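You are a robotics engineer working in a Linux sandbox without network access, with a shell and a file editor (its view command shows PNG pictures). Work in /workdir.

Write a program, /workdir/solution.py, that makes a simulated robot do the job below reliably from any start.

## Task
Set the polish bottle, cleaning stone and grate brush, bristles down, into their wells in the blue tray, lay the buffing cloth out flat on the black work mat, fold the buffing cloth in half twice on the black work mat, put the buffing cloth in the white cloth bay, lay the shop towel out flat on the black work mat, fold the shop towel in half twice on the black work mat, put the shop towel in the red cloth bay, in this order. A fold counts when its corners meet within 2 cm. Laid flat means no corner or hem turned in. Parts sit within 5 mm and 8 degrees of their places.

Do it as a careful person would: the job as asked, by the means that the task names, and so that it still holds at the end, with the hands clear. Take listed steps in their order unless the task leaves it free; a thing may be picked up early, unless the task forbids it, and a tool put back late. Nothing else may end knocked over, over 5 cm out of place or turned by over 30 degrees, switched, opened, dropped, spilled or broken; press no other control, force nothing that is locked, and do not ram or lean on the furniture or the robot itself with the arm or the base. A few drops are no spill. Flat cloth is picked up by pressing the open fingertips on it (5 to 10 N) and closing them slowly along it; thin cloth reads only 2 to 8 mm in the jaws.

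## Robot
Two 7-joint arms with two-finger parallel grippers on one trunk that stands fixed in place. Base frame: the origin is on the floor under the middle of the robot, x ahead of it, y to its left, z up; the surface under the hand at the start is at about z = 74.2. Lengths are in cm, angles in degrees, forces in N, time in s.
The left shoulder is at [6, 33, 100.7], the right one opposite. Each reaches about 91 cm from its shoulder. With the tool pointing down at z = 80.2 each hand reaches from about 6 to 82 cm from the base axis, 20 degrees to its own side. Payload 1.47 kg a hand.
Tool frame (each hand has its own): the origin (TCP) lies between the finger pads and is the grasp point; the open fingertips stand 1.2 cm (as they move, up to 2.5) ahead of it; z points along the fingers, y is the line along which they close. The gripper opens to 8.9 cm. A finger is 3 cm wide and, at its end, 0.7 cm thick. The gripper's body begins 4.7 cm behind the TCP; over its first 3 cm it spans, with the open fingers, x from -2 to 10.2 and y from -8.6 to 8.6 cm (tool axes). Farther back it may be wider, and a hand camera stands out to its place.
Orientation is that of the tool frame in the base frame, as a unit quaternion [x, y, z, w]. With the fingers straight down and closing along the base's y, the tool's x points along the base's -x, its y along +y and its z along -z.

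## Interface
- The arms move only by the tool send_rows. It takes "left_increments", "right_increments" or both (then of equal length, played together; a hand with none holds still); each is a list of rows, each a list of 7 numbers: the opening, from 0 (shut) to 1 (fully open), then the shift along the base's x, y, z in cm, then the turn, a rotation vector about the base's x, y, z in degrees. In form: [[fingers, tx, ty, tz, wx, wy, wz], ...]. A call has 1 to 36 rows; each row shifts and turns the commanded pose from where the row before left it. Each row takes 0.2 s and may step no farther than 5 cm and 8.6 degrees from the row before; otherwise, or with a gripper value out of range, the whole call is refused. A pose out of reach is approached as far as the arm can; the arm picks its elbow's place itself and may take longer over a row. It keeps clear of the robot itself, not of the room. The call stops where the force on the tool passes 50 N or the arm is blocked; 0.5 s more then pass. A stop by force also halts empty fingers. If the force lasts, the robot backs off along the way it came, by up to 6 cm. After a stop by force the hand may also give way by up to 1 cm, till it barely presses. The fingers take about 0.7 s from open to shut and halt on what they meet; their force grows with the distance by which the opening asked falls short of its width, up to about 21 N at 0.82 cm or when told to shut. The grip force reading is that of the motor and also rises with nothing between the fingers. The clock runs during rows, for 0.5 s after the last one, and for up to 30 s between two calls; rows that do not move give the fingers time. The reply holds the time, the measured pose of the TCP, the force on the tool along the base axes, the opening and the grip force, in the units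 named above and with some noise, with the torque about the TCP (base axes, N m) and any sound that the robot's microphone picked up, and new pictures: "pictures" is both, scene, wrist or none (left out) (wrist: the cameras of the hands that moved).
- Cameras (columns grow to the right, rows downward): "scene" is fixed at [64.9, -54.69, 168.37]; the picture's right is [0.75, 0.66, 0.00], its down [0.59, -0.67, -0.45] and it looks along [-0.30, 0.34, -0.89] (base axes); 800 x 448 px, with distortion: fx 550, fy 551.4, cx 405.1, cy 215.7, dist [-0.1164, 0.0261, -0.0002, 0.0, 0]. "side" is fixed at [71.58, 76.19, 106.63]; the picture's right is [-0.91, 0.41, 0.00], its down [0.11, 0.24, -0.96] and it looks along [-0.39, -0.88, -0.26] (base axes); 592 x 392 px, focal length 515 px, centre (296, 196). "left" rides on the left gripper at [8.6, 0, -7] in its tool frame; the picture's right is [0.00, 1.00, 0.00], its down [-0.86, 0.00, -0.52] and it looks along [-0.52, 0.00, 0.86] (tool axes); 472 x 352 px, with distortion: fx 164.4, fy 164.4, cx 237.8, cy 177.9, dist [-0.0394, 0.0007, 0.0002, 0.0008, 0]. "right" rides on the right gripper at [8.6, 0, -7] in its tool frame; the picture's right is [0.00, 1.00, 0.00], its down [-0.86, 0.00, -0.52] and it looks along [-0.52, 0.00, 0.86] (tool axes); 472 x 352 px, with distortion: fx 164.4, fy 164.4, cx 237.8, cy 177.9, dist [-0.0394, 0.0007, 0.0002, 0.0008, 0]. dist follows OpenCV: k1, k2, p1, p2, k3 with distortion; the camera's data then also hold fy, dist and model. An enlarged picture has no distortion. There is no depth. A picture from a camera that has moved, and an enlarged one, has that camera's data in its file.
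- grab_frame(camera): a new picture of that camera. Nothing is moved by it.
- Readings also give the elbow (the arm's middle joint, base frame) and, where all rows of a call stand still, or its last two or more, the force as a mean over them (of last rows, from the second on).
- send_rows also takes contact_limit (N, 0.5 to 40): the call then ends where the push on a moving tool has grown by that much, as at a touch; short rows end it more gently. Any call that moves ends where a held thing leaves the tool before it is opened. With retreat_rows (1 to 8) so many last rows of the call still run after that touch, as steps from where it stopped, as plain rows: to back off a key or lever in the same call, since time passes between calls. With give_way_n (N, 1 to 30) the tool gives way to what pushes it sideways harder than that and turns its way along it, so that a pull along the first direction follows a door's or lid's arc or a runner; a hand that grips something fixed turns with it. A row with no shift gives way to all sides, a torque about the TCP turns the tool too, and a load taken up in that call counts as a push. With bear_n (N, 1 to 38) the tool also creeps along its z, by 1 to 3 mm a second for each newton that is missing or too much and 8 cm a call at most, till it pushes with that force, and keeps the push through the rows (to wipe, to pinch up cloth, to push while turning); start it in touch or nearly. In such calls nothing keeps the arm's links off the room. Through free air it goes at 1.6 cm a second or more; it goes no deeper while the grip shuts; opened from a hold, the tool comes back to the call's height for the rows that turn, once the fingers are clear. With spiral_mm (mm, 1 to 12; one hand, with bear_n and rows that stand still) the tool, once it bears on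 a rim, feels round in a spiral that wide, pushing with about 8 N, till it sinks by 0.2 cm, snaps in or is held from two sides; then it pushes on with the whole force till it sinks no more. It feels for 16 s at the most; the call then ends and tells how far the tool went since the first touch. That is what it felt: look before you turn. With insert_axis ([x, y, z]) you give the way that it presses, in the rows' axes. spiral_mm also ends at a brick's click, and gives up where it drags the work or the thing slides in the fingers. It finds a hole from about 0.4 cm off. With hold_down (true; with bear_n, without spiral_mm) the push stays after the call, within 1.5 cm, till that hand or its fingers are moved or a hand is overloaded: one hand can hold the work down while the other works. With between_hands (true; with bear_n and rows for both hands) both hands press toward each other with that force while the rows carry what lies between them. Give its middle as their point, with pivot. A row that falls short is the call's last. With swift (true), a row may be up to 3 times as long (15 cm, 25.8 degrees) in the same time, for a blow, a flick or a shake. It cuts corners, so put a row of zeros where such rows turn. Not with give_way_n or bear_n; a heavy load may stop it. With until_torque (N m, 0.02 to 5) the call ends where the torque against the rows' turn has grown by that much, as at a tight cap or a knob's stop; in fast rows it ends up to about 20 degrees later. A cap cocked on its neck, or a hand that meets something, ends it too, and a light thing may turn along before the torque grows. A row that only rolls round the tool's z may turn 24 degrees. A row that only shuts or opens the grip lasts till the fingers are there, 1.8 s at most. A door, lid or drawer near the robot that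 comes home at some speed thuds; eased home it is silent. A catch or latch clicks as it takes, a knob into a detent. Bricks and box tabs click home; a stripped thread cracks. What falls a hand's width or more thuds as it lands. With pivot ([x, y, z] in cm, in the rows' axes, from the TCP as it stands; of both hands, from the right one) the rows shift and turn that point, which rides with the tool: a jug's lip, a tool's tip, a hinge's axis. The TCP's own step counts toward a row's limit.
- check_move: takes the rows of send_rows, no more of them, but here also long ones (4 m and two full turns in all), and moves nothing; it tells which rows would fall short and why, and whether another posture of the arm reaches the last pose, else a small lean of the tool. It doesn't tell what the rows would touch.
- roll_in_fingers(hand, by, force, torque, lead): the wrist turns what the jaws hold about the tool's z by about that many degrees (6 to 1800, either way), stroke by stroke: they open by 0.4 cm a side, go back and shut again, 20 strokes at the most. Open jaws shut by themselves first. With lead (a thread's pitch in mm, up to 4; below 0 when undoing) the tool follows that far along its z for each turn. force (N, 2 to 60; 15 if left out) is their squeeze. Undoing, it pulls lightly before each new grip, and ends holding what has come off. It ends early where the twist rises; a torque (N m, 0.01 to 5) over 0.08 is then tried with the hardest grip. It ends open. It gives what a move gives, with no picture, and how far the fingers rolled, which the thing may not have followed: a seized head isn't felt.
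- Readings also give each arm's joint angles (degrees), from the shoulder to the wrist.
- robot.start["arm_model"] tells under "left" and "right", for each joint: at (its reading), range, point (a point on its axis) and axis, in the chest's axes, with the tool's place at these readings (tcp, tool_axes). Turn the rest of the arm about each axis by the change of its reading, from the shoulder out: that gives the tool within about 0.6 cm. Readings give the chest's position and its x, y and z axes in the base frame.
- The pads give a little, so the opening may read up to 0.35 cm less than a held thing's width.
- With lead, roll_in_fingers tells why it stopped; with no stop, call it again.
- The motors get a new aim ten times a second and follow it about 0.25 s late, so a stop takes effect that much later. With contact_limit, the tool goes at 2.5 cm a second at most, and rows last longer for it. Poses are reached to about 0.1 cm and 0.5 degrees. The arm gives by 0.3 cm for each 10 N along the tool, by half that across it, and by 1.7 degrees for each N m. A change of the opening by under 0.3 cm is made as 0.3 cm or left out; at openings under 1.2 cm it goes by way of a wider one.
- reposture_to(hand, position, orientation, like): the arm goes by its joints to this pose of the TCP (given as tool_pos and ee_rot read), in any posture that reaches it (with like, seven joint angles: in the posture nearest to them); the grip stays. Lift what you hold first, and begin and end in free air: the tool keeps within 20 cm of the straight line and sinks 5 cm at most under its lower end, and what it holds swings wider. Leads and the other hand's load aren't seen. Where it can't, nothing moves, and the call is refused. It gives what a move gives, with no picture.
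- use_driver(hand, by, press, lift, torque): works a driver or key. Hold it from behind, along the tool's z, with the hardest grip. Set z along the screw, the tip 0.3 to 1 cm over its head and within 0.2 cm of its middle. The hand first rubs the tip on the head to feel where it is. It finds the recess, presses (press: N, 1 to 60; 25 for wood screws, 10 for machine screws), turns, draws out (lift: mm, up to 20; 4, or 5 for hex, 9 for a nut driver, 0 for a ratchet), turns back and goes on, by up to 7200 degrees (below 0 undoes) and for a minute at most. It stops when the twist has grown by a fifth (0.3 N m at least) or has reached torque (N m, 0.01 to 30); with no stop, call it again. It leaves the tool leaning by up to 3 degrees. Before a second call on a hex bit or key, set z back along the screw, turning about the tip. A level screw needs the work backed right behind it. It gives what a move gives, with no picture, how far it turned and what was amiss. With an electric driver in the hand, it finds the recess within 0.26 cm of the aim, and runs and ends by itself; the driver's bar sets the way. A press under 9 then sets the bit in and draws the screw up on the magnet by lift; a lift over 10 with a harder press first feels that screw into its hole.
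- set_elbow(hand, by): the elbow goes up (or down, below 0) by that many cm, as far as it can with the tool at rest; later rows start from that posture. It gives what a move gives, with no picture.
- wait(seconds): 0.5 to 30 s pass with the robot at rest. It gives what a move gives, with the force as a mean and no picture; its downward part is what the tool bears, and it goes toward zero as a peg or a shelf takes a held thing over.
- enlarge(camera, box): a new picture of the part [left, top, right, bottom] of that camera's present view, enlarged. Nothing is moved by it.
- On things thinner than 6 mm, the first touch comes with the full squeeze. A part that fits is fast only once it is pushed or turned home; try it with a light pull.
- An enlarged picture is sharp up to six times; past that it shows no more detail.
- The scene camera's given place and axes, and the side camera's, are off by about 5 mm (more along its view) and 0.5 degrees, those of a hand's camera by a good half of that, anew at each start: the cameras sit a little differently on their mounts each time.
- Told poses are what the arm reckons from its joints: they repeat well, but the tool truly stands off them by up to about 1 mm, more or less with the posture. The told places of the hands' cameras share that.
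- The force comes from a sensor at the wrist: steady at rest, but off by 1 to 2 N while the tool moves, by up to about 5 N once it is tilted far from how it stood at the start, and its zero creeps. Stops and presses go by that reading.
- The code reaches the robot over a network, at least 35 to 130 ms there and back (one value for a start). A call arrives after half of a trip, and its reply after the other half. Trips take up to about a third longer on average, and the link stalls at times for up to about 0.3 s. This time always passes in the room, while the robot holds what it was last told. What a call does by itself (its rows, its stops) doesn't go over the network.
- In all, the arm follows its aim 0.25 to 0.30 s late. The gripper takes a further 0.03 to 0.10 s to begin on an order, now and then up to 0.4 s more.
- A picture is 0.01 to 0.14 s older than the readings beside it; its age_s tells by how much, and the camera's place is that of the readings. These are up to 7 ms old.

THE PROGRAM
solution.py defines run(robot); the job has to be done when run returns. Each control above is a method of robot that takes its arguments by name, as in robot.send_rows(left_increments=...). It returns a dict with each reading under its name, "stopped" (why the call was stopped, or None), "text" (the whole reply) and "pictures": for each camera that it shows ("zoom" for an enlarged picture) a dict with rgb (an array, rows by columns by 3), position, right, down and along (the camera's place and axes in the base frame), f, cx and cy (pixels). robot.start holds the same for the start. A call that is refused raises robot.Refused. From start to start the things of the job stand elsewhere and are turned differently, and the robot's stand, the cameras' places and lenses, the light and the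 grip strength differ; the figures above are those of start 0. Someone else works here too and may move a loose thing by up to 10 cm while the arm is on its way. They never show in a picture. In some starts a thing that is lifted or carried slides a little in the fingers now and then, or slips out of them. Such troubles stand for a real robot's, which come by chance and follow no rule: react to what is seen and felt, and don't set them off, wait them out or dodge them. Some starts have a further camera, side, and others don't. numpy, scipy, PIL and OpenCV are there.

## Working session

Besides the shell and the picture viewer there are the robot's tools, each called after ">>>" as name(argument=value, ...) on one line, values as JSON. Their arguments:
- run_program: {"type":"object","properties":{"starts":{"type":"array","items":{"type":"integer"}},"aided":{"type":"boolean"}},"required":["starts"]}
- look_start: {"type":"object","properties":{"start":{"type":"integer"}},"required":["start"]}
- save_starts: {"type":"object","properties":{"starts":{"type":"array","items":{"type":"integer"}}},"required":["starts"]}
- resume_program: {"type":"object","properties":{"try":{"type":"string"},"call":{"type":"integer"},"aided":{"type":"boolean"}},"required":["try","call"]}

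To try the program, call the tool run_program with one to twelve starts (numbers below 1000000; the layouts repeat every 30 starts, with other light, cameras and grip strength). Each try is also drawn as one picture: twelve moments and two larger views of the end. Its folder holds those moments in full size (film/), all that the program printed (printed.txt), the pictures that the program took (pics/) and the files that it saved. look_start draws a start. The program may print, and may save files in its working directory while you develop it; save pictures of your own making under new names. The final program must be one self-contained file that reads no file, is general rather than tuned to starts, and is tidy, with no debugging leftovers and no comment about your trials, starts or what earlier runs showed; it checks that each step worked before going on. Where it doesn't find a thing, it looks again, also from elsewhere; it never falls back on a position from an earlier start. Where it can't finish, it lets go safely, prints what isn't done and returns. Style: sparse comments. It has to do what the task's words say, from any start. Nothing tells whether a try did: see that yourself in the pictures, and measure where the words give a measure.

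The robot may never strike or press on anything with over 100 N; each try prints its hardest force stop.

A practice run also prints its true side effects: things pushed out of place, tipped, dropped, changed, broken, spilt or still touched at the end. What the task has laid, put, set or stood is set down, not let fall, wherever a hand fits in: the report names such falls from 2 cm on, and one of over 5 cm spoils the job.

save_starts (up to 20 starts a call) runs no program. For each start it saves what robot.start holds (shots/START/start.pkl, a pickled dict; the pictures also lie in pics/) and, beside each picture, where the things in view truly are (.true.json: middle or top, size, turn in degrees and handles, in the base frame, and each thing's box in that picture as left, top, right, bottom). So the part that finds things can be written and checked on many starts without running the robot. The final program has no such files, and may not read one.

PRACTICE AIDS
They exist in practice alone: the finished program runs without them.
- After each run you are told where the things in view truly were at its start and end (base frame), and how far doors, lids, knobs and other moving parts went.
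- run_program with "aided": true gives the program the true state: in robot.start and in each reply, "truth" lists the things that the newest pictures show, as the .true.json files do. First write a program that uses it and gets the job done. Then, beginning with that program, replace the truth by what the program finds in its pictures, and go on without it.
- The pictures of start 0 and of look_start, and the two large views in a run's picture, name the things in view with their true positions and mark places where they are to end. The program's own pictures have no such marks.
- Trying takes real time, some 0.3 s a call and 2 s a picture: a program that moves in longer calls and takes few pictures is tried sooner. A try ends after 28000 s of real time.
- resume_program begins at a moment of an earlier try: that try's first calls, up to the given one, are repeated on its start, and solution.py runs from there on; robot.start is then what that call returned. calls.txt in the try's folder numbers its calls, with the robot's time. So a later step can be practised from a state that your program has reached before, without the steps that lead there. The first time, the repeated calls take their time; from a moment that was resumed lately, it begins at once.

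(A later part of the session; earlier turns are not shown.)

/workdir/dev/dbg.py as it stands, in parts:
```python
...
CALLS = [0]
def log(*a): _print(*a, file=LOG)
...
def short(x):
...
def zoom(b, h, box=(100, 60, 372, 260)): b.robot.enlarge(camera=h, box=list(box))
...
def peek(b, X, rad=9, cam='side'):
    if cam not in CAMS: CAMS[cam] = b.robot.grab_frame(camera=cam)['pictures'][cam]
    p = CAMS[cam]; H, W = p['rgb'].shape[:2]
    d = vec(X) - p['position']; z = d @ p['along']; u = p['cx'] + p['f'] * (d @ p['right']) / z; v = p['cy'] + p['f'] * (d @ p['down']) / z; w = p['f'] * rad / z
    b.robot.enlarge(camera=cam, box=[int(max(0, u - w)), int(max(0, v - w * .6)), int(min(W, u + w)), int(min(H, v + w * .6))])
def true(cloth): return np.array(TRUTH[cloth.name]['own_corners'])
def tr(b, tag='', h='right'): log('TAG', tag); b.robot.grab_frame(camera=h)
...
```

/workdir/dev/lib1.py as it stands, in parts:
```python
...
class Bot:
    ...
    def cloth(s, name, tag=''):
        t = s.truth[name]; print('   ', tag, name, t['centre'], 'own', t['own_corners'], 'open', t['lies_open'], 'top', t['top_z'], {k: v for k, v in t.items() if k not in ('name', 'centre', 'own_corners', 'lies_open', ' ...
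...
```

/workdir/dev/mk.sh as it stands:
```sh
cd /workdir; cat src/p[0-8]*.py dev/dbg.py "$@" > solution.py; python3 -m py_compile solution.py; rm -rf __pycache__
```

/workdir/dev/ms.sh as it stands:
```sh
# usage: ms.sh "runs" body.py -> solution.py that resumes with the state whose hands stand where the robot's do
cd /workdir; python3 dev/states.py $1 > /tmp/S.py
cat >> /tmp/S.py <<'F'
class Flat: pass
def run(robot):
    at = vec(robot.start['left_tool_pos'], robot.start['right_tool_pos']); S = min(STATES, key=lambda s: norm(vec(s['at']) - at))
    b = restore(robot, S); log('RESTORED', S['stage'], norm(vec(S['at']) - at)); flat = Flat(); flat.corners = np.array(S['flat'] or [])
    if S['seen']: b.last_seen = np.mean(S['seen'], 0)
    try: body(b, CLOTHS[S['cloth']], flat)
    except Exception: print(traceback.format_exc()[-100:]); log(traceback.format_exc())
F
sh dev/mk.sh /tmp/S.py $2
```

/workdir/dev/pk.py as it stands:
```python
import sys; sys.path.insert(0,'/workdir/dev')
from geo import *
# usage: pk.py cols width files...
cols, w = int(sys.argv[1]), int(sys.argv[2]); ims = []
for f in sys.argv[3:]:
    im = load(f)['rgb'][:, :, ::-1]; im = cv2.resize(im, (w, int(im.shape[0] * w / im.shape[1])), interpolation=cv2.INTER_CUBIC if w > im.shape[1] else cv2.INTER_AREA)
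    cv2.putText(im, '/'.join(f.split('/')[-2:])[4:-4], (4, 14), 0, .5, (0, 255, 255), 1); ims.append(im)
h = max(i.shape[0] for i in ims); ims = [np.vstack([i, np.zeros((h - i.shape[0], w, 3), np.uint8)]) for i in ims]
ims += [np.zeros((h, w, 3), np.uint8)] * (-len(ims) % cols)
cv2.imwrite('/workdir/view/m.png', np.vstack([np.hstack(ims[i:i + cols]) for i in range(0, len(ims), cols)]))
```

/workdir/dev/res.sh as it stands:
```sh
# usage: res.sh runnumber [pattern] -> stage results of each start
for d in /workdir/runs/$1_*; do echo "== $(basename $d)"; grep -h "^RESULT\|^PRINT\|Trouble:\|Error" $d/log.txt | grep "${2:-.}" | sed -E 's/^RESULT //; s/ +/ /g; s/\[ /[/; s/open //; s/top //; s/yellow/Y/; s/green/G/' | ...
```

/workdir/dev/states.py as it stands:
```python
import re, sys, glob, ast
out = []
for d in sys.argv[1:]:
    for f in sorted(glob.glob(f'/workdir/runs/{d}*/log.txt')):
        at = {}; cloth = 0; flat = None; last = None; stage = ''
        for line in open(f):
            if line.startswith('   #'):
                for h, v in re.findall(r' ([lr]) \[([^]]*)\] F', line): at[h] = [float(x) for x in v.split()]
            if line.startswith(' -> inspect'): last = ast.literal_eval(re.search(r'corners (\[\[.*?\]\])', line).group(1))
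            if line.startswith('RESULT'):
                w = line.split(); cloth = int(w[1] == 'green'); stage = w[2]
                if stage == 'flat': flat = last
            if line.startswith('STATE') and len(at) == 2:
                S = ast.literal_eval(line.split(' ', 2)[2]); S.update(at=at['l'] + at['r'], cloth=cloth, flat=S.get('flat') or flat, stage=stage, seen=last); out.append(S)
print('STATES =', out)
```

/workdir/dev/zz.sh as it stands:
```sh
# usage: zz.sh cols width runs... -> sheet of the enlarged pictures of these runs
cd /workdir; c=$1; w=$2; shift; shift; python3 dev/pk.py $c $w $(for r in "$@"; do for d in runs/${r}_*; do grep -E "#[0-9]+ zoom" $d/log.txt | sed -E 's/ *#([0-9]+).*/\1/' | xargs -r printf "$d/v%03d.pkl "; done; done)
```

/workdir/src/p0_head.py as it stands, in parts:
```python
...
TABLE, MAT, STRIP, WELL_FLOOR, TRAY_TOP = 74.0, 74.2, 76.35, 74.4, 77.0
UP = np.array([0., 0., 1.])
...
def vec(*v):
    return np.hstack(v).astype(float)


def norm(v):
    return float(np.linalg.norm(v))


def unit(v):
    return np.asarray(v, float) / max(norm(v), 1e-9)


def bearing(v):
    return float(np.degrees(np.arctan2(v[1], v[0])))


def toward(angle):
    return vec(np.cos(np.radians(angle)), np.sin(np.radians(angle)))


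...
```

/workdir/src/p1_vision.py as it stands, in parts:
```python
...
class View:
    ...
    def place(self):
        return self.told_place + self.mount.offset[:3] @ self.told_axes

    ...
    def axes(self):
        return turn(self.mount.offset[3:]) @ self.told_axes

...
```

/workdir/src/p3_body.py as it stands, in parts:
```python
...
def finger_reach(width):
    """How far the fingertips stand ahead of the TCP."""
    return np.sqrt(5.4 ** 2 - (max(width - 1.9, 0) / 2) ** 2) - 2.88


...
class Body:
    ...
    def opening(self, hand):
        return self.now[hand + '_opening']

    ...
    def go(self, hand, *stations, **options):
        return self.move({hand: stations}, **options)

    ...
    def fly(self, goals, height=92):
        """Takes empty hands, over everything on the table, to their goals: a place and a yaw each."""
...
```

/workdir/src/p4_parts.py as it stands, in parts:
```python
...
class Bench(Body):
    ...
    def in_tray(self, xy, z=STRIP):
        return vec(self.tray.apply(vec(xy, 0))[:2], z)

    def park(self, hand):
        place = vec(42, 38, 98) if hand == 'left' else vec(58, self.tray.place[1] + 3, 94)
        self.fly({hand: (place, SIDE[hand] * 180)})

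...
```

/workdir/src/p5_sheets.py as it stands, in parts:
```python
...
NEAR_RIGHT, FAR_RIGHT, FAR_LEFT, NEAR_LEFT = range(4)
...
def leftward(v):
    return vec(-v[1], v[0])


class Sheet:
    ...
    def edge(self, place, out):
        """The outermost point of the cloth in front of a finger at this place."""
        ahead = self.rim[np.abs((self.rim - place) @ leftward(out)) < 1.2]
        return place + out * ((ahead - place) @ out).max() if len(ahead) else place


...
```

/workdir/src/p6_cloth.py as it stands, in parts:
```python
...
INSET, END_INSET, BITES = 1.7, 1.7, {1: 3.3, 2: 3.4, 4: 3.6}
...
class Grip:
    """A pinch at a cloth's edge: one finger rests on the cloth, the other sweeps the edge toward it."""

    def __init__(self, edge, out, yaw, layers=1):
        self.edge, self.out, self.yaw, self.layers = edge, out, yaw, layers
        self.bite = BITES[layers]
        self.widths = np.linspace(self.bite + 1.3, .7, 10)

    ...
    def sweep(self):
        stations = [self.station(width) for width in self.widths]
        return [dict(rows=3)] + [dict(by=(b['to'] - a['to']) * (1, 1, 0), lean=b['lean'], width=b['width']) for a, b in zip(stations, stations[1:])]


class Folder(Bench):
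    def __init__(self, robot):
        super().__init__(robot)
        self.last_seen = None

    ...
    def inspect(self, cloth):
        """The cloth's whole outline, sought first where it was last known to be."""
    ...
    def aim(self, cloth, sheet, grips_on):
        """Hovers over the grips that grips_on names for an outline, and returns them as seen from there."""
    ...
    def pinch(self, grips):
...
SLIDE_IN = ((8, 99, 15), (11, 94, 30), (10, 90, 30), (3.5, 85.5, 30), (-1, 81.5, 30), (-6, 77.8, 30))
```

>>> resume_program(try="076_start0", call=131, aided=true)

```text
start 0: the program ran to its end; ended at 334 s after 74 calls; force stops 0; side effects: none; picture: runs/080_start0/film.png
truly, at the start (base frame, cm): polish bottle middle [46.0, -0.5, 80.1], turned 168.0 degrees; cleaning stone middle [33.0, -6.5, 76.3], turned -17.0 degrees; grate brush middle [51.1, -21.3, 76.1], turned -60.0 degrees; buffing cloth middle [29.9, 26.3, 74.5], its own corners [[19.6, 39.8, 74.1], [20.8, 13.5, 74.1], [39.4, 12.4, 74.1], [40.0, 38.9, 74.1]], 64% lying open; black work mat top [40.6, -11.1, 74.2], turned -90.0 degrees; white cloth bay top [31.6, -45.3, 74.3], turned -90.0 degrees; shop towel middle [59.6, 26.7, 74.9], its own corners [[54.1, 40.9, 74.1], [45.8, 15.9, 74.2], [67.5, 12.9, 74.1], [72.2, 38.2, 74.1]], 61% lying open; red cloth bay top [49.6, -45.3, 74.3], turned -90.0 degrees; care kit tray middle [40.6, -42.1, 75.5], turned -90.0 degrees
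truly, at the end (base frame, cm): polish bottle middle [27.9, -32.5, 80.3], turned 168.0 degrees; cleaning stone middle [36.6, -32.4, 76.5], turned -91.0 degrees; grate brush middle [50.1, -32.5, 76.3], turned -90.0 degrees; buffing cloth middle [32.2, -45.5, 75.0], its own corners [[24.4, -52.3, 74.5], [26.7, -51.0, 75.8], [25.3, -51.1, 75.6], [24.8, -51.3, 75.3]], 26% lying open; black work mat top [40.6, -11.1, 74.2], turned -90.0 degrees; white cloth bay top [31.7, -45.3, 74.3], turned -90.0 degrees; shop towel middle [59.6, 26.7, 74.9], its own corners [[54.1, 40.9, 74.1], [45.8, 15.9, 74.2], [67.5, 12.9, 74.1], [72.2, 38.2, 74.1]], 61% lying open; red cloth bay top [49.7, -45.3, 74.3], turned -90.0 degrees; care kit tray middle [40.7, -42.1, 75.5], turned -90.0 degrees; polish carton middle [80.2, 34.1, 80.5], turned -88.0 degrees; gas valve middle [46.2, 76.1, 77.1], turned -90.0 degrees
```

```bash
cd /workdir; sh dev/res.sh 080; sh dev/zz.sh 3 420 080
```

```text
== 080_start0
Y fold1 #3 0.5 76.3 [[30.5,4.8,74.3],[31.0,-23.1,74.3],[30.5,-22.7,75.5],[30.6,4.9,75.5]] [27.9 1.4 27.6 1.2 27.5 28. ]
Y fold2 #30 0.26 76.7 [[30.5,4.8,74.3],[30.8,4.5,75.7],[30.4,5.3,75.3],[30.3,4.5,74.4]] [1.5 1. 1.2 0.4 1.1 1.4]
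Y pinched #43 hand [37.5 -5.5 76.9] c0 [30.4 4.8 74.3] rel [[0.4,-0.6,1.3],[0.1,0.8,1.0],[0.1,0.4,0.2]]
Y lift #46 hand [37.4 -4. 81.4] c0 [30.4 4.8 74.3] rel [[0.4,-1.1,1.2],[0.1,0.2,1.0],[0.2,0.1,0.2]]
Y lift #48 hand [37.5 -0.5 85.4] c0 [30.5 4.8 74.3] rel [[0.6,-0.8,0.6],[0.3,0.2,0.5],[0.2,-0.1,0.1]]
Y lift #50 hand [37.4 3.6 87.8] c0 [30.4 4.5 74.3] rel [[0.9,0.7,1.4],[0.9,0.5,0.0],[0.4,0.4,0.0]]
Y lift #52 hand [37.4 4.4 91.8] c0 [33.1 1.8 76.5] rel [[-1.9,4.6,3.3],[-1.4,2.1,1.5],[-0.5,1.4,0.7]]
Y over #56 hand [40.1 -41.4 103. ] c0 [ 41.9 -47. 87.7] rel [[-3.2,0.0,3.1],[-1.6,0.1,1.4],[-0.9,0.8,0.5]]
Y slide #58 hand [23.4 -45.2 99. ] c0 [ 24.9 -50.1 83.6] rel [[-4.1,-0.4,3.3],[-2.1,-0.1,1.5],[-1.3,0.7,0.5]]
Y slide #60 hand [20.5 -45.2 94. ] c0 [ 21.1 -49.8 78.7] rel [[-3.0,-0.2,3.3],[-1.8,0.1,1.7],[-1.1,0.9,0.6]]
Y slide #62 hand [21.4 -45.3 90. ] c0 [ 21.6 -49.7 74.6] rel [[-3.0,-0.3,3.4],[-1.8,0.0,1.7],[-1.1,0.8,0.7]]
Y slide #66 hand [28. -45.2 85.5] c0 [ 22.3 -50.9 74.1] rel [[-2.5,0.3,2.4],[-3.1,0.3,0.7],[-2.1,1.6,0.0]]
Y slide #69 hand [32.5 -45.3 81.5] c0 [ 22.9 -52.4 76.5] rel [[1.0,1.3,-0.6],[0.3,1.2,0.0],[0.2,0.7,0.1]]
Y slide #71 hand [37.5 -45.3 77.8] c0 [ 24.4 -52.3 74.5] rel [[2.3,1.3,1.3],[0.9,1.2,1.1],[0.3,1.0,0.8]]
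Y bay #74 0.26 77.2 [[24.4,-52.3,74.5],[26.7,-51.0,75.8],[25.3,-51.1,75.6],[24.8,-51.3,75.3]] [2.9 1.4 0.6 1.3 1.9 2. ]
```

View /workdir/view/m.png

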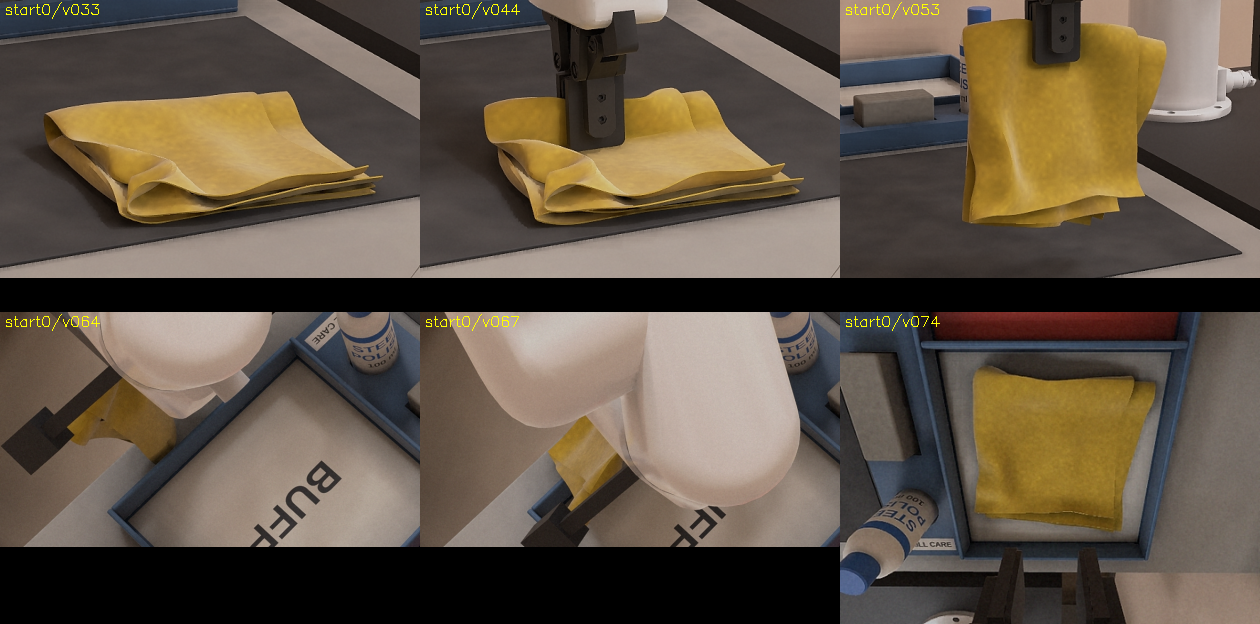

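```bash
cd /workdir; cat >> dev/dbg.py <<'E'
def rel(b, cloth, what, axis=None):
    tr(b); c = true(cloth); d = c[1:] - c[0]; P = np.linalg.norm(c[:, None] - c, axis=-1).max(); H = np.linalg.norm((c[:, None] - c)[..., :2], axis=-1).max()
    log('RESULT', cloth.tint, what, '#%d' % CALLS[0], 'hand', b.place('right').round(1), 'op', b.opening('right'), 'c0', c[0].round(1), 'rel', str(d.round(1).tolist()).replace(' ', ''), f'max {P:.1f} xy {H:.1f}')
E
cat > dev/y3.py <<'E'
BITES[4] = 4.2
def body(b, cloth, flat, FLIPPED=False):
    sheet = b.inspect(cloth); rel(b, cloth, 'fold2')
    self = b; P = vec(sheet.centre, 75.5)
    self.park('left')
    diag = unit(sheet.outs[0] + sheet.outs[1]); twist = 0 if FLIPPED else -20
    out = toward(bearing(diag) + twist); yaw = bearing(out) + (-90 if FLIPPED else 90)
    self.pinch(self.aim(cloth, sheet, lambda s: {'right': Grip(s.edge(s.corners[1] - diag * 2.5, out), out, yaw, 4)}))
    rel(b, cloth, 'pinched'); peek(b, P, 11)
    self.go('right', *[dict(by=vec(-diag * back, up), lean=(0, 0)) for back, up in ((1.5, 5), (4, 5.5), (6, 4.5), (3.5, 3), (0, 4))], step=2); rel(b, cloth, 'lift')
    peek(b, b.place('right') - 10 * UP, 18)
    bay, outward = self.in_tray(cloth.bay)[:2], self.tray.axes[:2, :2] @ unit(vec(np.sign(cloth.bay[0]), -1))
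    self.last_seen = bay
    self.go('right', dict(z=107), dict(to=vec(max(bay[0], 40), bay[1] - 2, 107), yaw=bearing(self.tray.axes[:, 0]) - 225 + twist), step=3); rel(b, cloth, 'over')
    for s, z, lean in ((12, 103, 15), (16.5, 99, 30), (15.5, 95, 30), (7, 90, 30), (0, 85, 30), (-5, 80.8, 30), (-9, 77.8, 30)):
        self.go('right', dict(to=vec(bay + outward * s, z), lean=outward * lean), step=1.5)
        if z < 91: rel(b, cloth, 'slide')
    self.go('right', dict(by=vec(-outward * .8, .3), width=2.4, rows=2), dict(by=vec(-outward, 2), rows=3), dict(by=3 * UP), dict(z=92, lean=(0, 0)), may_empty=True)
    b.fly({'right': (vec(b.last_seen, 92), -180)}); zoom(b, 'right', (120, 60, 352, 232)); rel(b, cloth, 'bay')
E
grep STATE runs/080_start0/log.txt | cut -c1-20; sh dev/ms.sh 080 dev/y3.py
```

```text
STATE 0 {'tray': ([4
STATE 30 {'tray': ([
```

>>> resume_program(try="080_start0", call=161, aided=true)

```text
start 0: the program ran to its end; ended at 336 s after 38 calls; force stops 0; side effects: none; picture: runs/081_start0/film.png
truly, at the start (base frame, cm): polish bottle middle [46.0, -0.5, 80.1], turned 168.0 degrees; cleaning stone middle [33.0, -6.5, 76.3], turned -17.0 degrees; grate brush middle [51.1, -21.3, 76.1], turned -60.0 degrees; buffing cloth middle [29.9, 26.3, 74.5], its own corners [[19.6, 39.8, 74.1], [20.8, 13.5, 74.1], [39.4, 12.4, 74.1], [40.0, 38.9, 74.1]], 64% lying open; black work mat top [40.6, -11.1, 74.2], turned -90.0 degrees; white cloth bay top [31.6, -45.3, 74.3], turned -90.0 degrees; shop towel middle [59.6, 26.7, 74.9], its own corners [[54.1, 40.9, 74.1], [45.8, 15.9, 74.2], [67.5, 12.9, 74.1], [72.2, 38.2, 74.1]], 61% lying open; red cloth bay top [49.6, -45.3, 74.3], turned -90.0 degrees; care kit tray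 middle [40.6, -42.1, 75.5], turned -90.0 degrees
truly, at the end (base frame, cm): polish bottle middle [28.0, -32.4, 80.3], turned 168.0 degrees; cleaning stone middle [36.8, -32.4, 76.5], turned -91.0 degrees; grate brush middle [50.2, -32.5, 76.3], turned -90.0 degrees; buffing cloth middle [35.7, -46.5, 75.5], its own corners [[32.4, -54.2, 76.1], [33.5, -53.3, 76.6], [31.8, -53.7, 77.1], [31.3, -54.2, 76.0]], 23% lying open; black work mat top [40.6, -11.1, 74.2], turned -90.0 degrees; white cloth bay top [31.8, -45.3, 74.3], turned -90.0 degrees; shop towel middle [59.6, 26.7, 74.9], its own corners [[54.1, 40.9, 74.1], [45.8, 15.9, 74.2], [67.5, 12.9, 74.1], [72.2, 38.2, 74.1]], 61% lying open; red cloth bay top [49.8, -45.2, 74.3], turned -90.0 degrees; care kit tray middle [40.8, -42.0, 75.5], turned -90.0 degrees; polish carton middle [80.2, 34.1, 80.5], turned -88.0 degrees; gas valve middle [46.2, 76.1, 77.1], turned -90.0 degrees
```

```bash
cd /workdir; sh dev/res.sh 081; sh dev/zz.sh 3 420 081
```

```text
== 081_start0
Y fold2 #4 hand [40. -13.9 94.1] op 0.0 c0 [30.5 4.8 74.3] rel [[0.3,-0.3,1.4],[-0.1,0.5,1.0],[-0.2,-0.3,0.1]] max 1.5 xy 0.9
Y pinched #15 hand [42.5 -4.7 76.8] op 0.29 c0 [30.5 4.8 74.3] rel [[0.4,-0.3,1.4],[-0.4,0.8,1.0],[-0.4,-0.1,0.1]] max 1.5 xy 1.4
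Y lift #19 hand [31.8 5.8 98.8] op 0.29 c0 [27.4 0.8 82.7] rel [[-3.6,4.8,2.0],[0.0,2.2,-0.3],[0.3,1.6,0.1]] max 6.3 xy 6.0
Y over #23 hand [39.9 -47.2 106.9] op 0.26 c0 [ 45.9 -50.7 90.3] rel [[-6.6,-3.6,2.4],[-1.8,-0.4,-0.1],[-1.4,0.6,-0.2]] max 7.9 xy 7.5
Y slide #28 hand [26.4 -50.2 90. ] op 0.26 c0 [ 31.4 -56.5 74.1] rel [[-4.4,-3.4,3.4],[-1.2,-0.4,0.3],[-1.3,-0.2,0.0]] max 6.5 xy 5.6
Y slide #30 hand [31.5 -45.3 85.1] op 0.26 c0 [ 29.8 -57.9 74.7] rel [[0.1,0.0,2.5],[-1.2,-0.4,1.6],[-1.2,-0.1,1.1]] max 2.5 xy 1.4
Y slide #32 hand [35. -41.7 80.7] op 0.26 c0 [ 31.5 -54.3 78.6] rel [[0.6,1.0,0.3],[-0.9,1.1,0.1],[-1.1,0.0,-0.2]] max 2.0 xy 2.0
Y slide #34 hand [37.9 -38.9 77.8] op 0.26 c0 [ 32.3 -54.3 76.1] rel [[0.9,1.0,0.5],[-0.6,0.5,1.1],[-1.2,0.1,0.0]] max 2.3 xy 2.3
Y bay #38 hand [31.5 -45.2 92. ] op 2.43 c0 [ 32.4 -54.2 76.1] rel [[1.1,0.9,0.5],[-0.6,0.5,1.0],[-1.1,0.0,-0.1]] max 2.5 xy 2.4
```

View /workdir/view/m.png

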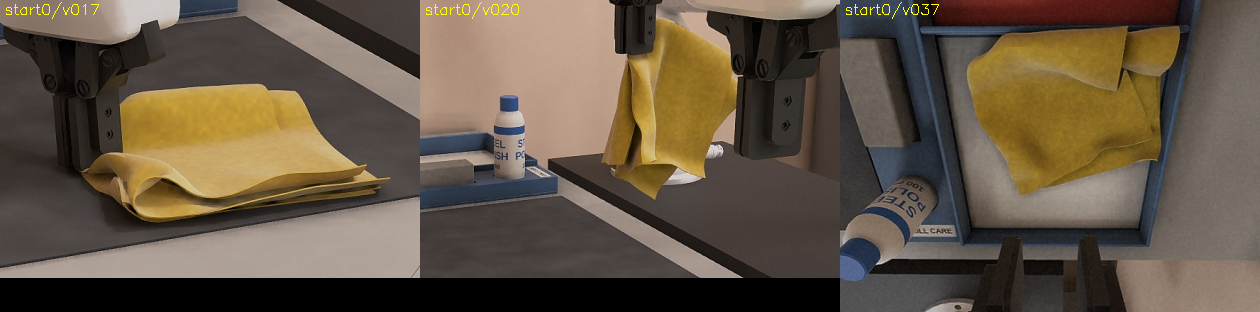

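```bash
cd /workdir; cat > dev/y4.py <<'E'
def body(b, cloth, flat, FROM_HEM=3.2):
    sheet = b.inspect(cloth); rel(b, cloth, 'fold2'); log('SHEET', short(sheet))
    self = b; P = vec(sheet.centre, 75.5)
    self.park('left')
    out = sheet.outs[0]; far = leftward(out); aside = FROM_HEM - 7
    place = sheet.corners[NEAR_LEFT] + far * FROM_HEM + out * 13
    self.pinch(self.aim(cloth, sheet, lambda s: {'right': Grip(s.edge(place, out), out, bearing(out) - 90 * np.sign(cloth.bay[0]), 4)}))
    rel(b, cloth, 'pinched'); peek(b, P, 11)
    self.go('right', *[dict(by=vec(-out * back, up), lean=(0, 0)) for back, up in ((1.5, 4.5), (3.5, 4), (4, 2.5), (1, 4))], step=2); rel(b, cloth, 'lift')
    peek(b, b.place('right') - 8 * UP, 14)
    bay, outward = self.in_tray(cloth.bay)[:2], self.tray.axes[:2, 0] * np.sign(cloth.bay[0])
    self.last_seen = bay; bay = bay + leftward(-outward) * aside
    self.go('right', dict(z=103), dict(to=vec(max(bay[0], 40), bay[1] + 4, 103), yaw=bearing(self.tray.axes[:, 0]) - 270), step=3); rel(b, cloth, 'over')
    for s, z, lean in SLIDE_IN:
        self.go('right', dict(to=vec(bay + outward * s, z), lean=outward * lean), step=1.5)
        if z < 86: rel(b, cloth, 'slide')
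    self.go('right', dict(by=vec(-outward * .8, .3), width=2.4, rows=2), dict(by=vec(-outward, 2), rows=3), dict(by=3 * UP), dict(z=92, lean=(0, 0)), may_empty=True)
    b.fly({'right': (vec(b.last_seen, 92), -180)}); zoom(b, 'right', (120, 60, 352, 232)); rel(b, cloth, 'bay')
E
sh dev/ms.sh 080 dev/y4.py
```

```text
(no output)
```

>>> resume_program(try="080_start0", call=161, aided=true)

```text
start 0: the program ran to its end; ended at 327 s after 34 calls; force stops 0; side effects: none; picture: runs/082_start0/film.png
truly, at the start (base frame, cm): polish bottle middle [46.0, -0.5, 80.1], turned 168.0 degrees; cleaning stone middle [33.0, -6.5, 76.3], turned -17.0 degrees; grate brush middle [51.1, -21.3, 76.1], turned -60.0 degrees; buffing cloth middle [29.9, 26.3, 74.5], its own corners [[19.6, 39.8, 74.1], [20.8, 13.5, 74.1], [39.4, 12.4, 74.1], [40.0, 38.9, 74.1]], 64% lying open; black work mat top [40.6, -11.1, 74.2], turned -90.0 degrees; white cloth bay top [31.6, -45.3, 74.3], turned -90.0 degrees; shop towel middle [59.6, 26.7, 74.9], its own corners [[54.1, 40.9, 74.1], [45.8, 15.9, 74.2], [67.5, 12.9, 74.1], [72.2, 38.2, 74.1]], 61% lying open; red cloth bay top [49.6, -45.3, 74.3], turned -90.0 degrees; care kit tray middle [40.6, -42.1, 75.5], turned -90.0 degrees
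truly, at the end (base frame, cm): polish bottle middle [27.8, -32.5, 80.3], turned 168.0 degrees; cleaning stone middle [36.6, -32.4, 76.5], turned -91.0 degrees; grate brush middle [50.0, -32.5, 76.3], turned -90.0 degrees; buffing cloth middle [32.0, -46.6, 74.9], its own corners [[25.2, -54.3, 75.3], [28.0, -52.9, 75.9], [26.5, -53.5, 75.7], [26.2, -53.7, 75.0]], 28% lying open; black work mat top [40.6, -11.1, 74.2], turned -90.0 degrees; white cloth bay top [31.7, -45.3, 74.3], turned -90.0 degrees; shop towel middle [59.6, 26.7, 74.9], its own corners [[54.1, 40.9, 74.1], [45.8, 15.9, 74.2], [67.5, 12.9, 74.1], [72.2, 38.2, 74.1]], 61% lying open; red cloth bay top [49.7, -45.3, 74.3], turned -90.0 degrees; care kit tray middle [40.6, -42.1, 75.5], turned -90.0 degrees; polish carton middle [80.2, 34.1, 80.5], turned -88.0 degrees; gas valve middle [46.2, 76.1, 77.1], turned -90.0 degrees
```

```bash
cd /workdir; sh dev/res.sh 082; grep SHEET runs/082*/log.txt; sh dev/zz.sh 3 420 082
```

```text
== 082_start0
Y fold2 #4 hand [40. -13.9 94.1] op 0.0 c0 [30.5 4.8 74.3] rel [[0.3,-0.3,1.4],[-0.1,0.5,1.0],[-0.2,-0.3,0.1]] max 1.5 xy 0.9
Y pinched #13 hand [33.6 -5.5 76.9] op 0.29 c0 [30.5 4.8 74.3] rel [[-0.1,-1.0,1.4],[-0.2,0.6,1.0],[-0.2,-0.2,0.1]] max 1.7 xy 1.6
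Y lift #17 hand [33.6 4.5 91.8] op 0.29 c0 [29.6 3.4 77.2] rel [[0.3,2.1,3.3],[0.2,1.6,1.7],[0.6,0.7,1.3]] max 3.9 xy 2.1
Y over #21 hand [39.9 -44.9 103. ] op 0.29 c0 [ 42.1 -49.6 88.5] rel [[-2.4,1.2,3.2],[-1.5,0.7,1.5],[-0.8,1.1,1.1]] max 4.2 xy 2.7
Y slide #26 hand [27.9 -49.1 85.5] op 0.29 c0 [ 22.2 -54. 74.1] rel [[-1.6,1.6,3.2],[-2.5,1.0,1.4],[-2.0,0.9,0.5]] max 3.9 xy 2.7
Y slide #28 hand [32.5 -49.1 81.5] op 0.29 c0 [ 22.9 -54.2 76.4] rel [[1.8,1.7,-0.7],[0.4,1.0,-0.5],[0.3,0.8,-0.6]] max 2.6 xy 2.5
Y slide #30 hand [37.4 -49.1 77.8] op 0.29 c0 [ 24.9 -54.3 75.3] rel [[3.0,1.5,0.6],[1.3,0.9,0.4],[1.0,0.7,-0.3]] max 3.4 xy 3.4
Y bay #34 hand [31.5 -45.3 91.9] op 2.4 c0 [ 25.2 -54.3 75.3] rel [[2.8,1.4,0.6],[1.3,0.8,0.4],[1.0,0.6,-0.3]] max 3.2 xy 3.1
SHEET [area 178 corners [[28.7, -8.5], [44.4, -8.4], [44.0, 4.3], [30.4, 4.6]] sides [15.67 12.67 13.63 13.25] gaps [0.55 0.31 0.88 0.43]]
```

View /workdir/view/m.png

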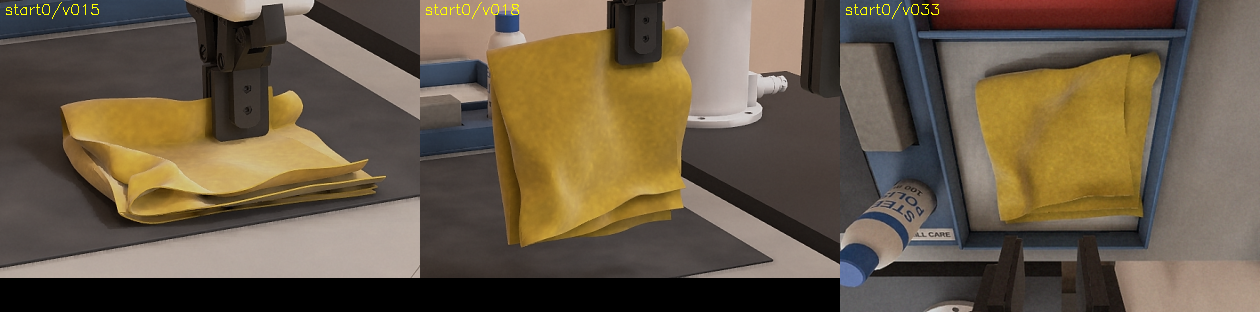

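```bash
cd /workdir; cat > dev/y5.py <<'E'
def crease(b, sheet, side, yaw, hand='right', marks=(.5, .15, .85), thick=.3):
    out = sheet.outs[side]; touch = MAT + finger_reach(0)
    edges = [sheet.edge(sheet.corners[side] + leftward(out) * m * sheet.sides[side], out) for m in marks]
    b.fly({hand: (vec(edges[0] - out * 2.5, 84), yaw)}, 84); b.go(hand, dict(width=0, rows=4))
    for e in edges:
        b.go(hand, dict(to=vec(e - out * 2.6, touch + 3.2)), dict(to=vec(e - out * 2.4, touch + 1.2), rows=3), dict(to=vec(e - out * 1.4, touch + thick + .4), rows=3), dict(to=vec(e - out * .3, touch + thick + .1), rows=3))
        b.go(hand, dict(rows=3), bear_n=8); log('TAG crease', b.place(hand)[2] - touch)
        b.go(hand, dict(by=3 * UP, rows=3), may_empty=True)
def body(b, cloth, flat, FROM_HEM=6):
    sheet = b.inspect(cloth); rel(b, cloth, 'fold2'); log('SHEET', short(sheet))
    self = b; P = vec(sheet.centre, 75.5)
    self.park('left')
    crease(b, sheet, 0, 0, marks=(.45, .2, .68, .9)); rel(b, cloth, 'creased'); b.go('right', dict(z=90)); peek(b, P, 11)
    sheet = b.inspect(cloth); log('SHEET', short(sheet)); self.park('left')
    out = sheet.outs[0]; far = leftward(out); aside = FROM_HEM - 7
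    place = sheet.corners[NEAR_LEFT] + far * FROM_HEM + out * 13
    self.pinch(self.aim(cloth, sheet, lambda s: {'right': Grip(s.edge(place, out), out, bearing(out) - 90 * np.sign(cloth.bay[0]), 4)}))
    rel(b, cloth, 'pinched'); peek(b, P, 11); zoom(b, 'right', (150, 90, 322, 220))
    self.go('right', *[dict(by=vec(-out * back, up), lean=(0, 0)) for back, up in ((1.5, 4.5), (3.5, 4), (4, 2.5), (1, 4))], step=2); rel(b, cloth, 'lift')
    peek(b, b.place('right') - 8 * UP, 14)
    bay, outward = self.in_tray(cloth.bay)[:2], self.tray.axes[:2, 0] * np.sign(cloth.bay[0])
    self.last_seen = bay; bay = bay + leftward(-outward) * aside
    self.go('right', dict(z=103), dict(to=vec(max(bay[0], 40), bay[1] + 4, 103), yaw=bearing(self.tray.axes[:, 0]) - 270), step=3); rel(b, cloth, 'over')
    self.go('right', *[dict(to=vec(bay + outward * s, z), lean=outward * lean) for s, z, lean in SLIDE_IN], step=1.5)
    self.go('right', dict(by=vec(-outward * .8, .3), width=2.4, rows=2), dict(by=vec(-outward, 2), rows=3), dict(by=3 * UP), dict(z=92, lean=(0, 0)), may_empty=True)
    b.fly({'right': (vec(b.last_seen, 92), -180)}); zoom(b, 'right', (120, 60, 352, 232)); rel(b, cloth, 'bay')
E
sh dev/ms.sh 080 dev/y5.py
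```

```text
(no output)
```

>>> resume_program(try="080_start0", call=161, aided=true)

```text
start 0: the program ran to its end; ended at 357 s after 48 calls; force stops 0; side effects: none; picture: runs/083_start0/film.png
truly, at the start (base frame, cm): polish bottle middle [46.0, -0.5, 80.1], turned 168.0 degrees; cleaning stone middle [33.0, -6.5, 76.3], turned -17.0 degrees; grate brush middle [51.1, -21.3, 76.1], turned -60.0 degrees; buffing cloth middle [29.9, 26.3, 74.5], its own corners [[19.6, 39.8, 74.1], [20.8, 13.5, 74.1], [39.4, 12.4, 74.1], [40.0, 38.9, 74.1]], 64% lying open; black work mat top [40.6, -11.1, 74.2], turned -90.0 degrees; white cloth bay top [31.6, -45.3, 74.3], turned -90.0 degrees; shop towel middle [59.6, 26.7, 74.9], its own corners [[54.1, 40.9, 74.1], [45.8, 15.9, 74.2], [67.5, 12.9, 74.1], [72.2, 38.2, 74.1]], 61% lying open; red cloth bay top [49.6, -45.3, 74.3], turned -90.0 degrees; care kit tray middle [40.6, -42.1, 75.5], turned -90.0 degrees
truly, at the end (base frame, cm): polish bottle middle [27.8, -32.5, 80.3], turned 168.0 degrees; cleaning stone middle [36.6, -32.4, 76.5], turned -91.0 degrees; grate brush middle [50.1, -32.5, 76.3], turned -90.0 degrees; buffing cloth middle [27.6, -45.6, 76.2], its own corners [[21.5, -53.3, 77.1], [28.1, -52.1, 75.4], [17.4, -43.3, 72.4], [33.4, -42.5, 75.3]], 26% lying open; black work mat top [40.6, -11.1, 74.2], turned -90.0 degrees; white cloth bay top [31.6, -45.3, 74.3], turned -90.0 degrees; shop towel middle [59.6, 26.7, 74.9], its own corners [[54.1, 40.9, 74.1], [45.8, 15.9, 74.2], [67.5, 12.9, 74.1], [72.2, 38.2, 74.1]], 61% lying open; red cloth bay top [49.6, -45.3, 74.3], turned -90.0 degrees; care kit tray middle [40.6, -42.1, 75.5], turned -90.0 degrees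; polish carton middle [80.2, 34.1, 80.5], turned -88.0 degrees; gas valve middle [46.2, 76.1, 77.1], turned -90.0 degrees
```

```bash
cd /workdir; sh dev/res.sh 083; grep "SHEET\|TAG c" runs/083*/log.txt; sh dev/zz.sh 3 420 083
```

```text
== 083_start0
Y fold2 #4 hand [40. -13.9 94.1] op 0.0 c0 [30.5 4.8 74.3] rel [[0.3,-0.3,1.4],[-0.1,0.5,1.0],[-0.2,-0.3,0.1]] max 1.5 xy 0.9
Y creased #20 hand [42.9 -8.1 79.6] op 0.0 c0 [30.6 4.8 74.3] rel [[-0.1,-5.7,1.3],[-0.2,-3.2,1.2],[-0.1,-1.1,0.7]] max 5.8 xy 5.7
Y pinched #35 hand [36.2 -8.2 76.9] op 0.99 c0 [30.6 4.8 74.3] rel [[-0.3,-5.6,1.3],[-0.3,-3.0,1.2],[-0.3,-0.9,0.7]] max 5.8 xy 5.6
Y lift #39 hand [36.4 1.7 91.9] op 0.99 c0 [29.7 2.1 74.4] rel [[1.3,2.7,7.3],[2.3,0.8,0.3],[1.0,2.2,0.0]] max 7.9 xy 3.0
Y over #43 hand [40. -42.2 103. ] op 0.96 c0 [ 38.5 -48.8 85.3] rel [[-2.2,2.2,7.5],[-3.5,10.3,-6.0],[8.2,8.7,-9.3]] max 20.8 xy 12.3
Y bay #48 hand [31.4 -45.3 92. ] op 2.37 c0 [ 21.5 -53.3 77.1] rel [[6.6,1.2,-1.7],[-4.1,10.0,-4.7],[11.9,10.8,-1.8]] max 16.3 xy 16.1
SHEET [area 178 corners [[28.7, -8.5], [44.5, -8.4], [43.9, 4.4], [30.3, 4.5]] sides [15.77 12.78 13.57 13.09] gaps [0.54 0.35 0.91 0.3 ]]
TAG crease 0.28000000000000114
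TAG crease 0.12999999999999545
TAG crease 0.09000000000000341
TAG crease 0.09999999999999432
SHEET [area 206 corners [[28.9, -11.4], [43.7, -11.6], [43.9, 3.2], [30.5, 4.7]] sides [14.77 14.78 13.48 16.13] gaps [1.05 0.91 0.37 0.4 ]]
```

View /workdir/view/m.png

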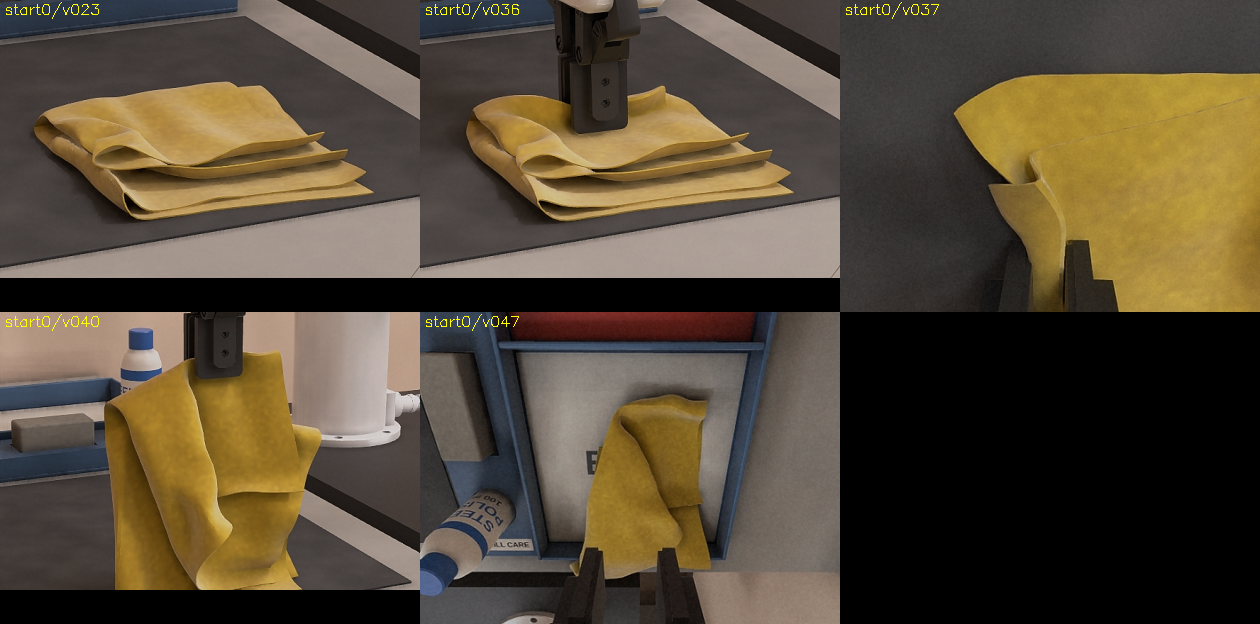

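```bash
cd /workdir; python3 - <<'E'
import re
s=open('src/p6_cloth.py').read()
s=s.replace("""    def __init__(self, edge, out, yaw, layers=1):
        self.edge, self.out, self.yaw, self.layers = edge, out, yaw, layers
""","""    def __init__(self, edge, out, yaw, layers=1, draw=0):
        self.edge, self.out, self.yaw, self.layers, self.draw = edge, out, yaw, layers, draw
""")
s=s.replace("""        return [dict(rows=3)] + [dict(by=""","""        return [dict(rows=3)] + [dict(by=vec(-self.out * self.draw, 0), rows=5)] * (self.draw > 0) + [dict(by=""")
open('src/p6_cloth.py','w').write(s)
E
cat > dev/y6.py <<'E'
def body(b, cloth, flat):
    sheet = b.inspect(cloth); rel(b, cloth, 'fold2')
    self = b; P = vec(sheet.centre, 75.5)
    self.park('left')
    out = sheet.outs[0]; far = leftward(out); aside = FROM_HEM - 7
    place = sheet.corners[NEAR_LEFT] + far * FROM_HEM + out * 13
    self.pinch(self.aim(cloth, sheet, lambda s: {'right': Grip(s.edge(place, out), out, bearing(out) - 90 * np.sign(cloth.bay[0]), 4, DRAW)}))
    rel(b, cloth, 'pinched'); zoom(b, 'right', (150, 90, 322, 220))
    self.go('right', *[dict(by=vec(-out * back, up), lean=(0, 0)) for back, up in ((1.5, 4.5), (3.5, 4), (4, 2.5), (1, 4))], step=2); rel(b, cloth, 'lift')
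    peek(b, b.place('right') - 8 * UP, 14)
    bay, outward = self.in_tray(cloth.bay)[:2], self.tray.axes[:2, 0] * np.sign(cloth.bay[0])
    self.last_seen = bay; bay = bay + leftward(-outward) * aside
    self.go('right', dict(z=103), dict(to=vec(max(bay[0], 40), bay[1] + 4, 103), yaw=bearing(self.tray.axes[:, 0]) - 270), step=3); rel(b, cloth, 'over')
    self.go('right', *[dict(to=vec(bay + outward * s, z), lean=outward * lean) for s, z, lean in SLIDE_IN], step=1.5)
    self.go('right', dict(by=vec(-outward * .8, .3), width=2.4, rows=2), dict(by=vec(-outward, 2), rows=3), dict(by=3 * UP), dict(z=92, lean=(0, 0)), may_empty=True)
    b.fly({'right': (vec(b.last_seen, 92), -180)}); zoom(b, 'right', (120, 60, 352, 232)); rel(b, cloth, 'bay')
FROM_HEM, DRAW = 6, 2
E
sh dev/ms.sh 080 dev/y6.py
```

```text
(no output)
```

>>> resume_program(try="080_start0", call=161, aided=true)

```text
start 0: the program ran to its end; ended at 324 s after 26 calls; force stops 0; side effects: none; picture: runs/084_start0/film.png
truly, at the start (base frame, cm): polish bottle middle [46.0, -0.5, 80.1], turned 168.0 degrees; cleaning stone middle [33.0, -6.5, 76.3], turned -17.0 degrees; grate brush middle [51.1, -21.3, 76.1], turned -60.0 degrees; buffing cloth middle [29.9, 26.3, 74.5], its own corners [[19.6, 39.8, 74.1], [20.8, 13.5, 74.1], [39.4, 12.4, 74.1], [40.0, 38.9, 74.1]], 64% lying open; black work mat top [40.6, -11.1, 74.2], turned -90.0 degrees; white cloth bay top [31.6, -45.3, 74.3], turned -90.0 degrees; shop towel middle [59.6, 26.7, 74.9], its own corners [[54.1, 40.9, 74.1], [45.8, 15.9, 74.2], [67.5, 12.9, 74.1], [72.2, 38.2, 74.1]], 61% lying open; red cloth bay top [49.6, -45.3, 74.3], turned -90.0 degrees; care kit tray middle [40.6, -42.1, 75.5], turned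 -90.0 degrees
truly, at the end (base frame, cm): polish bottle middle [27.9, -32.5, 80.3], turned 168.0 degrees; cleaning stone middle [36.6, -32.4, 76.5], turned -91.0 degrees; grate brush middle [50.1, -32.5, 76.3], turned -90.0 degrees; buffing cloth middle [33.3, -45.3, 75.2], its own corners [[26.4, -52.9, 74.5], [26.4, -49.8, 75.8], [26.5, -51.0, 75.0], [26.7, -49.0, 74.7]], 25% lying open; black work mat top [40.6, -11.1, 74.2], turned -90.0 degrees; white cloth bay top [31.7, -45.3, 74.3], turned -90.0 degrees; shop towel middle [59.6, 26.7, 74.9], its own corners [[54.1, 40.9, 74.1], [45.8, 15.9, 74.2], [67.5, 12.9, 74.1], [72.2, 38.2, 74.1]], 61% lying open; red cloth bay top [49.7, -45.3, 74.3], turned -90.0 degrees; care kit tray middle [40.7, -42.1, 75.5], turned -90.0 degrees; polish carton middle [80.2, 34.1, 80.5], turned -88.0 degrees; gas valve middle [46.2, 76.1, 77.1], turned -90.0 degrees
```

```bash
cd /workdir; sh dev/res.sh 084; sh dev/zz.sh 3 420 084
```

```text
== 084_start0
Y fold2 #4 hand [40. -13.9 94.1] op 0.0 c0 [30.5 4.8 74.3] rel [[0.3,-0.3,1.4],[-0.1,0.5,1.0],[-0.2,-0.3,0.1]] max 1.5 xy 0.9
Y pinched #13 hand [36.3 -3.5 76.9] op 0.96 c0 [30.5 4.8 74.3] rel [[0.9,2.0,1.3],[-0.2,1.2,0.3],[-0.2,-0.1,0.0]] max 2.7 xy 2.4
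Y lift #16 hand [36.3 6.6 91.8] op 0.38 c0 [30.5 4.9 78.6] rel [[1.1,4.2,1.0],[0.0,3.0,1.2],[2.4,0.3,0.8]] max 4.5 xy 4.3
Y over #21 hand [40. -42.3 103.1] op 0.35 c0 [ 41.3 -48. 89.6] rel [[-3.4,2.5,0.8],[-2.8,0.7,1.0],[0.4,3.0,0.8]] max 4.3 xy 4.2
Y bay #26 hand [31.5 -45.2 92. ] op 2.37 c0 [ 26.4 -52.9 74.5] rel [[0.0,3.1,1.3],[0.1,1.9,0.5],[0.3,3.9,0.2]] max 3.9 xy 3.9
```

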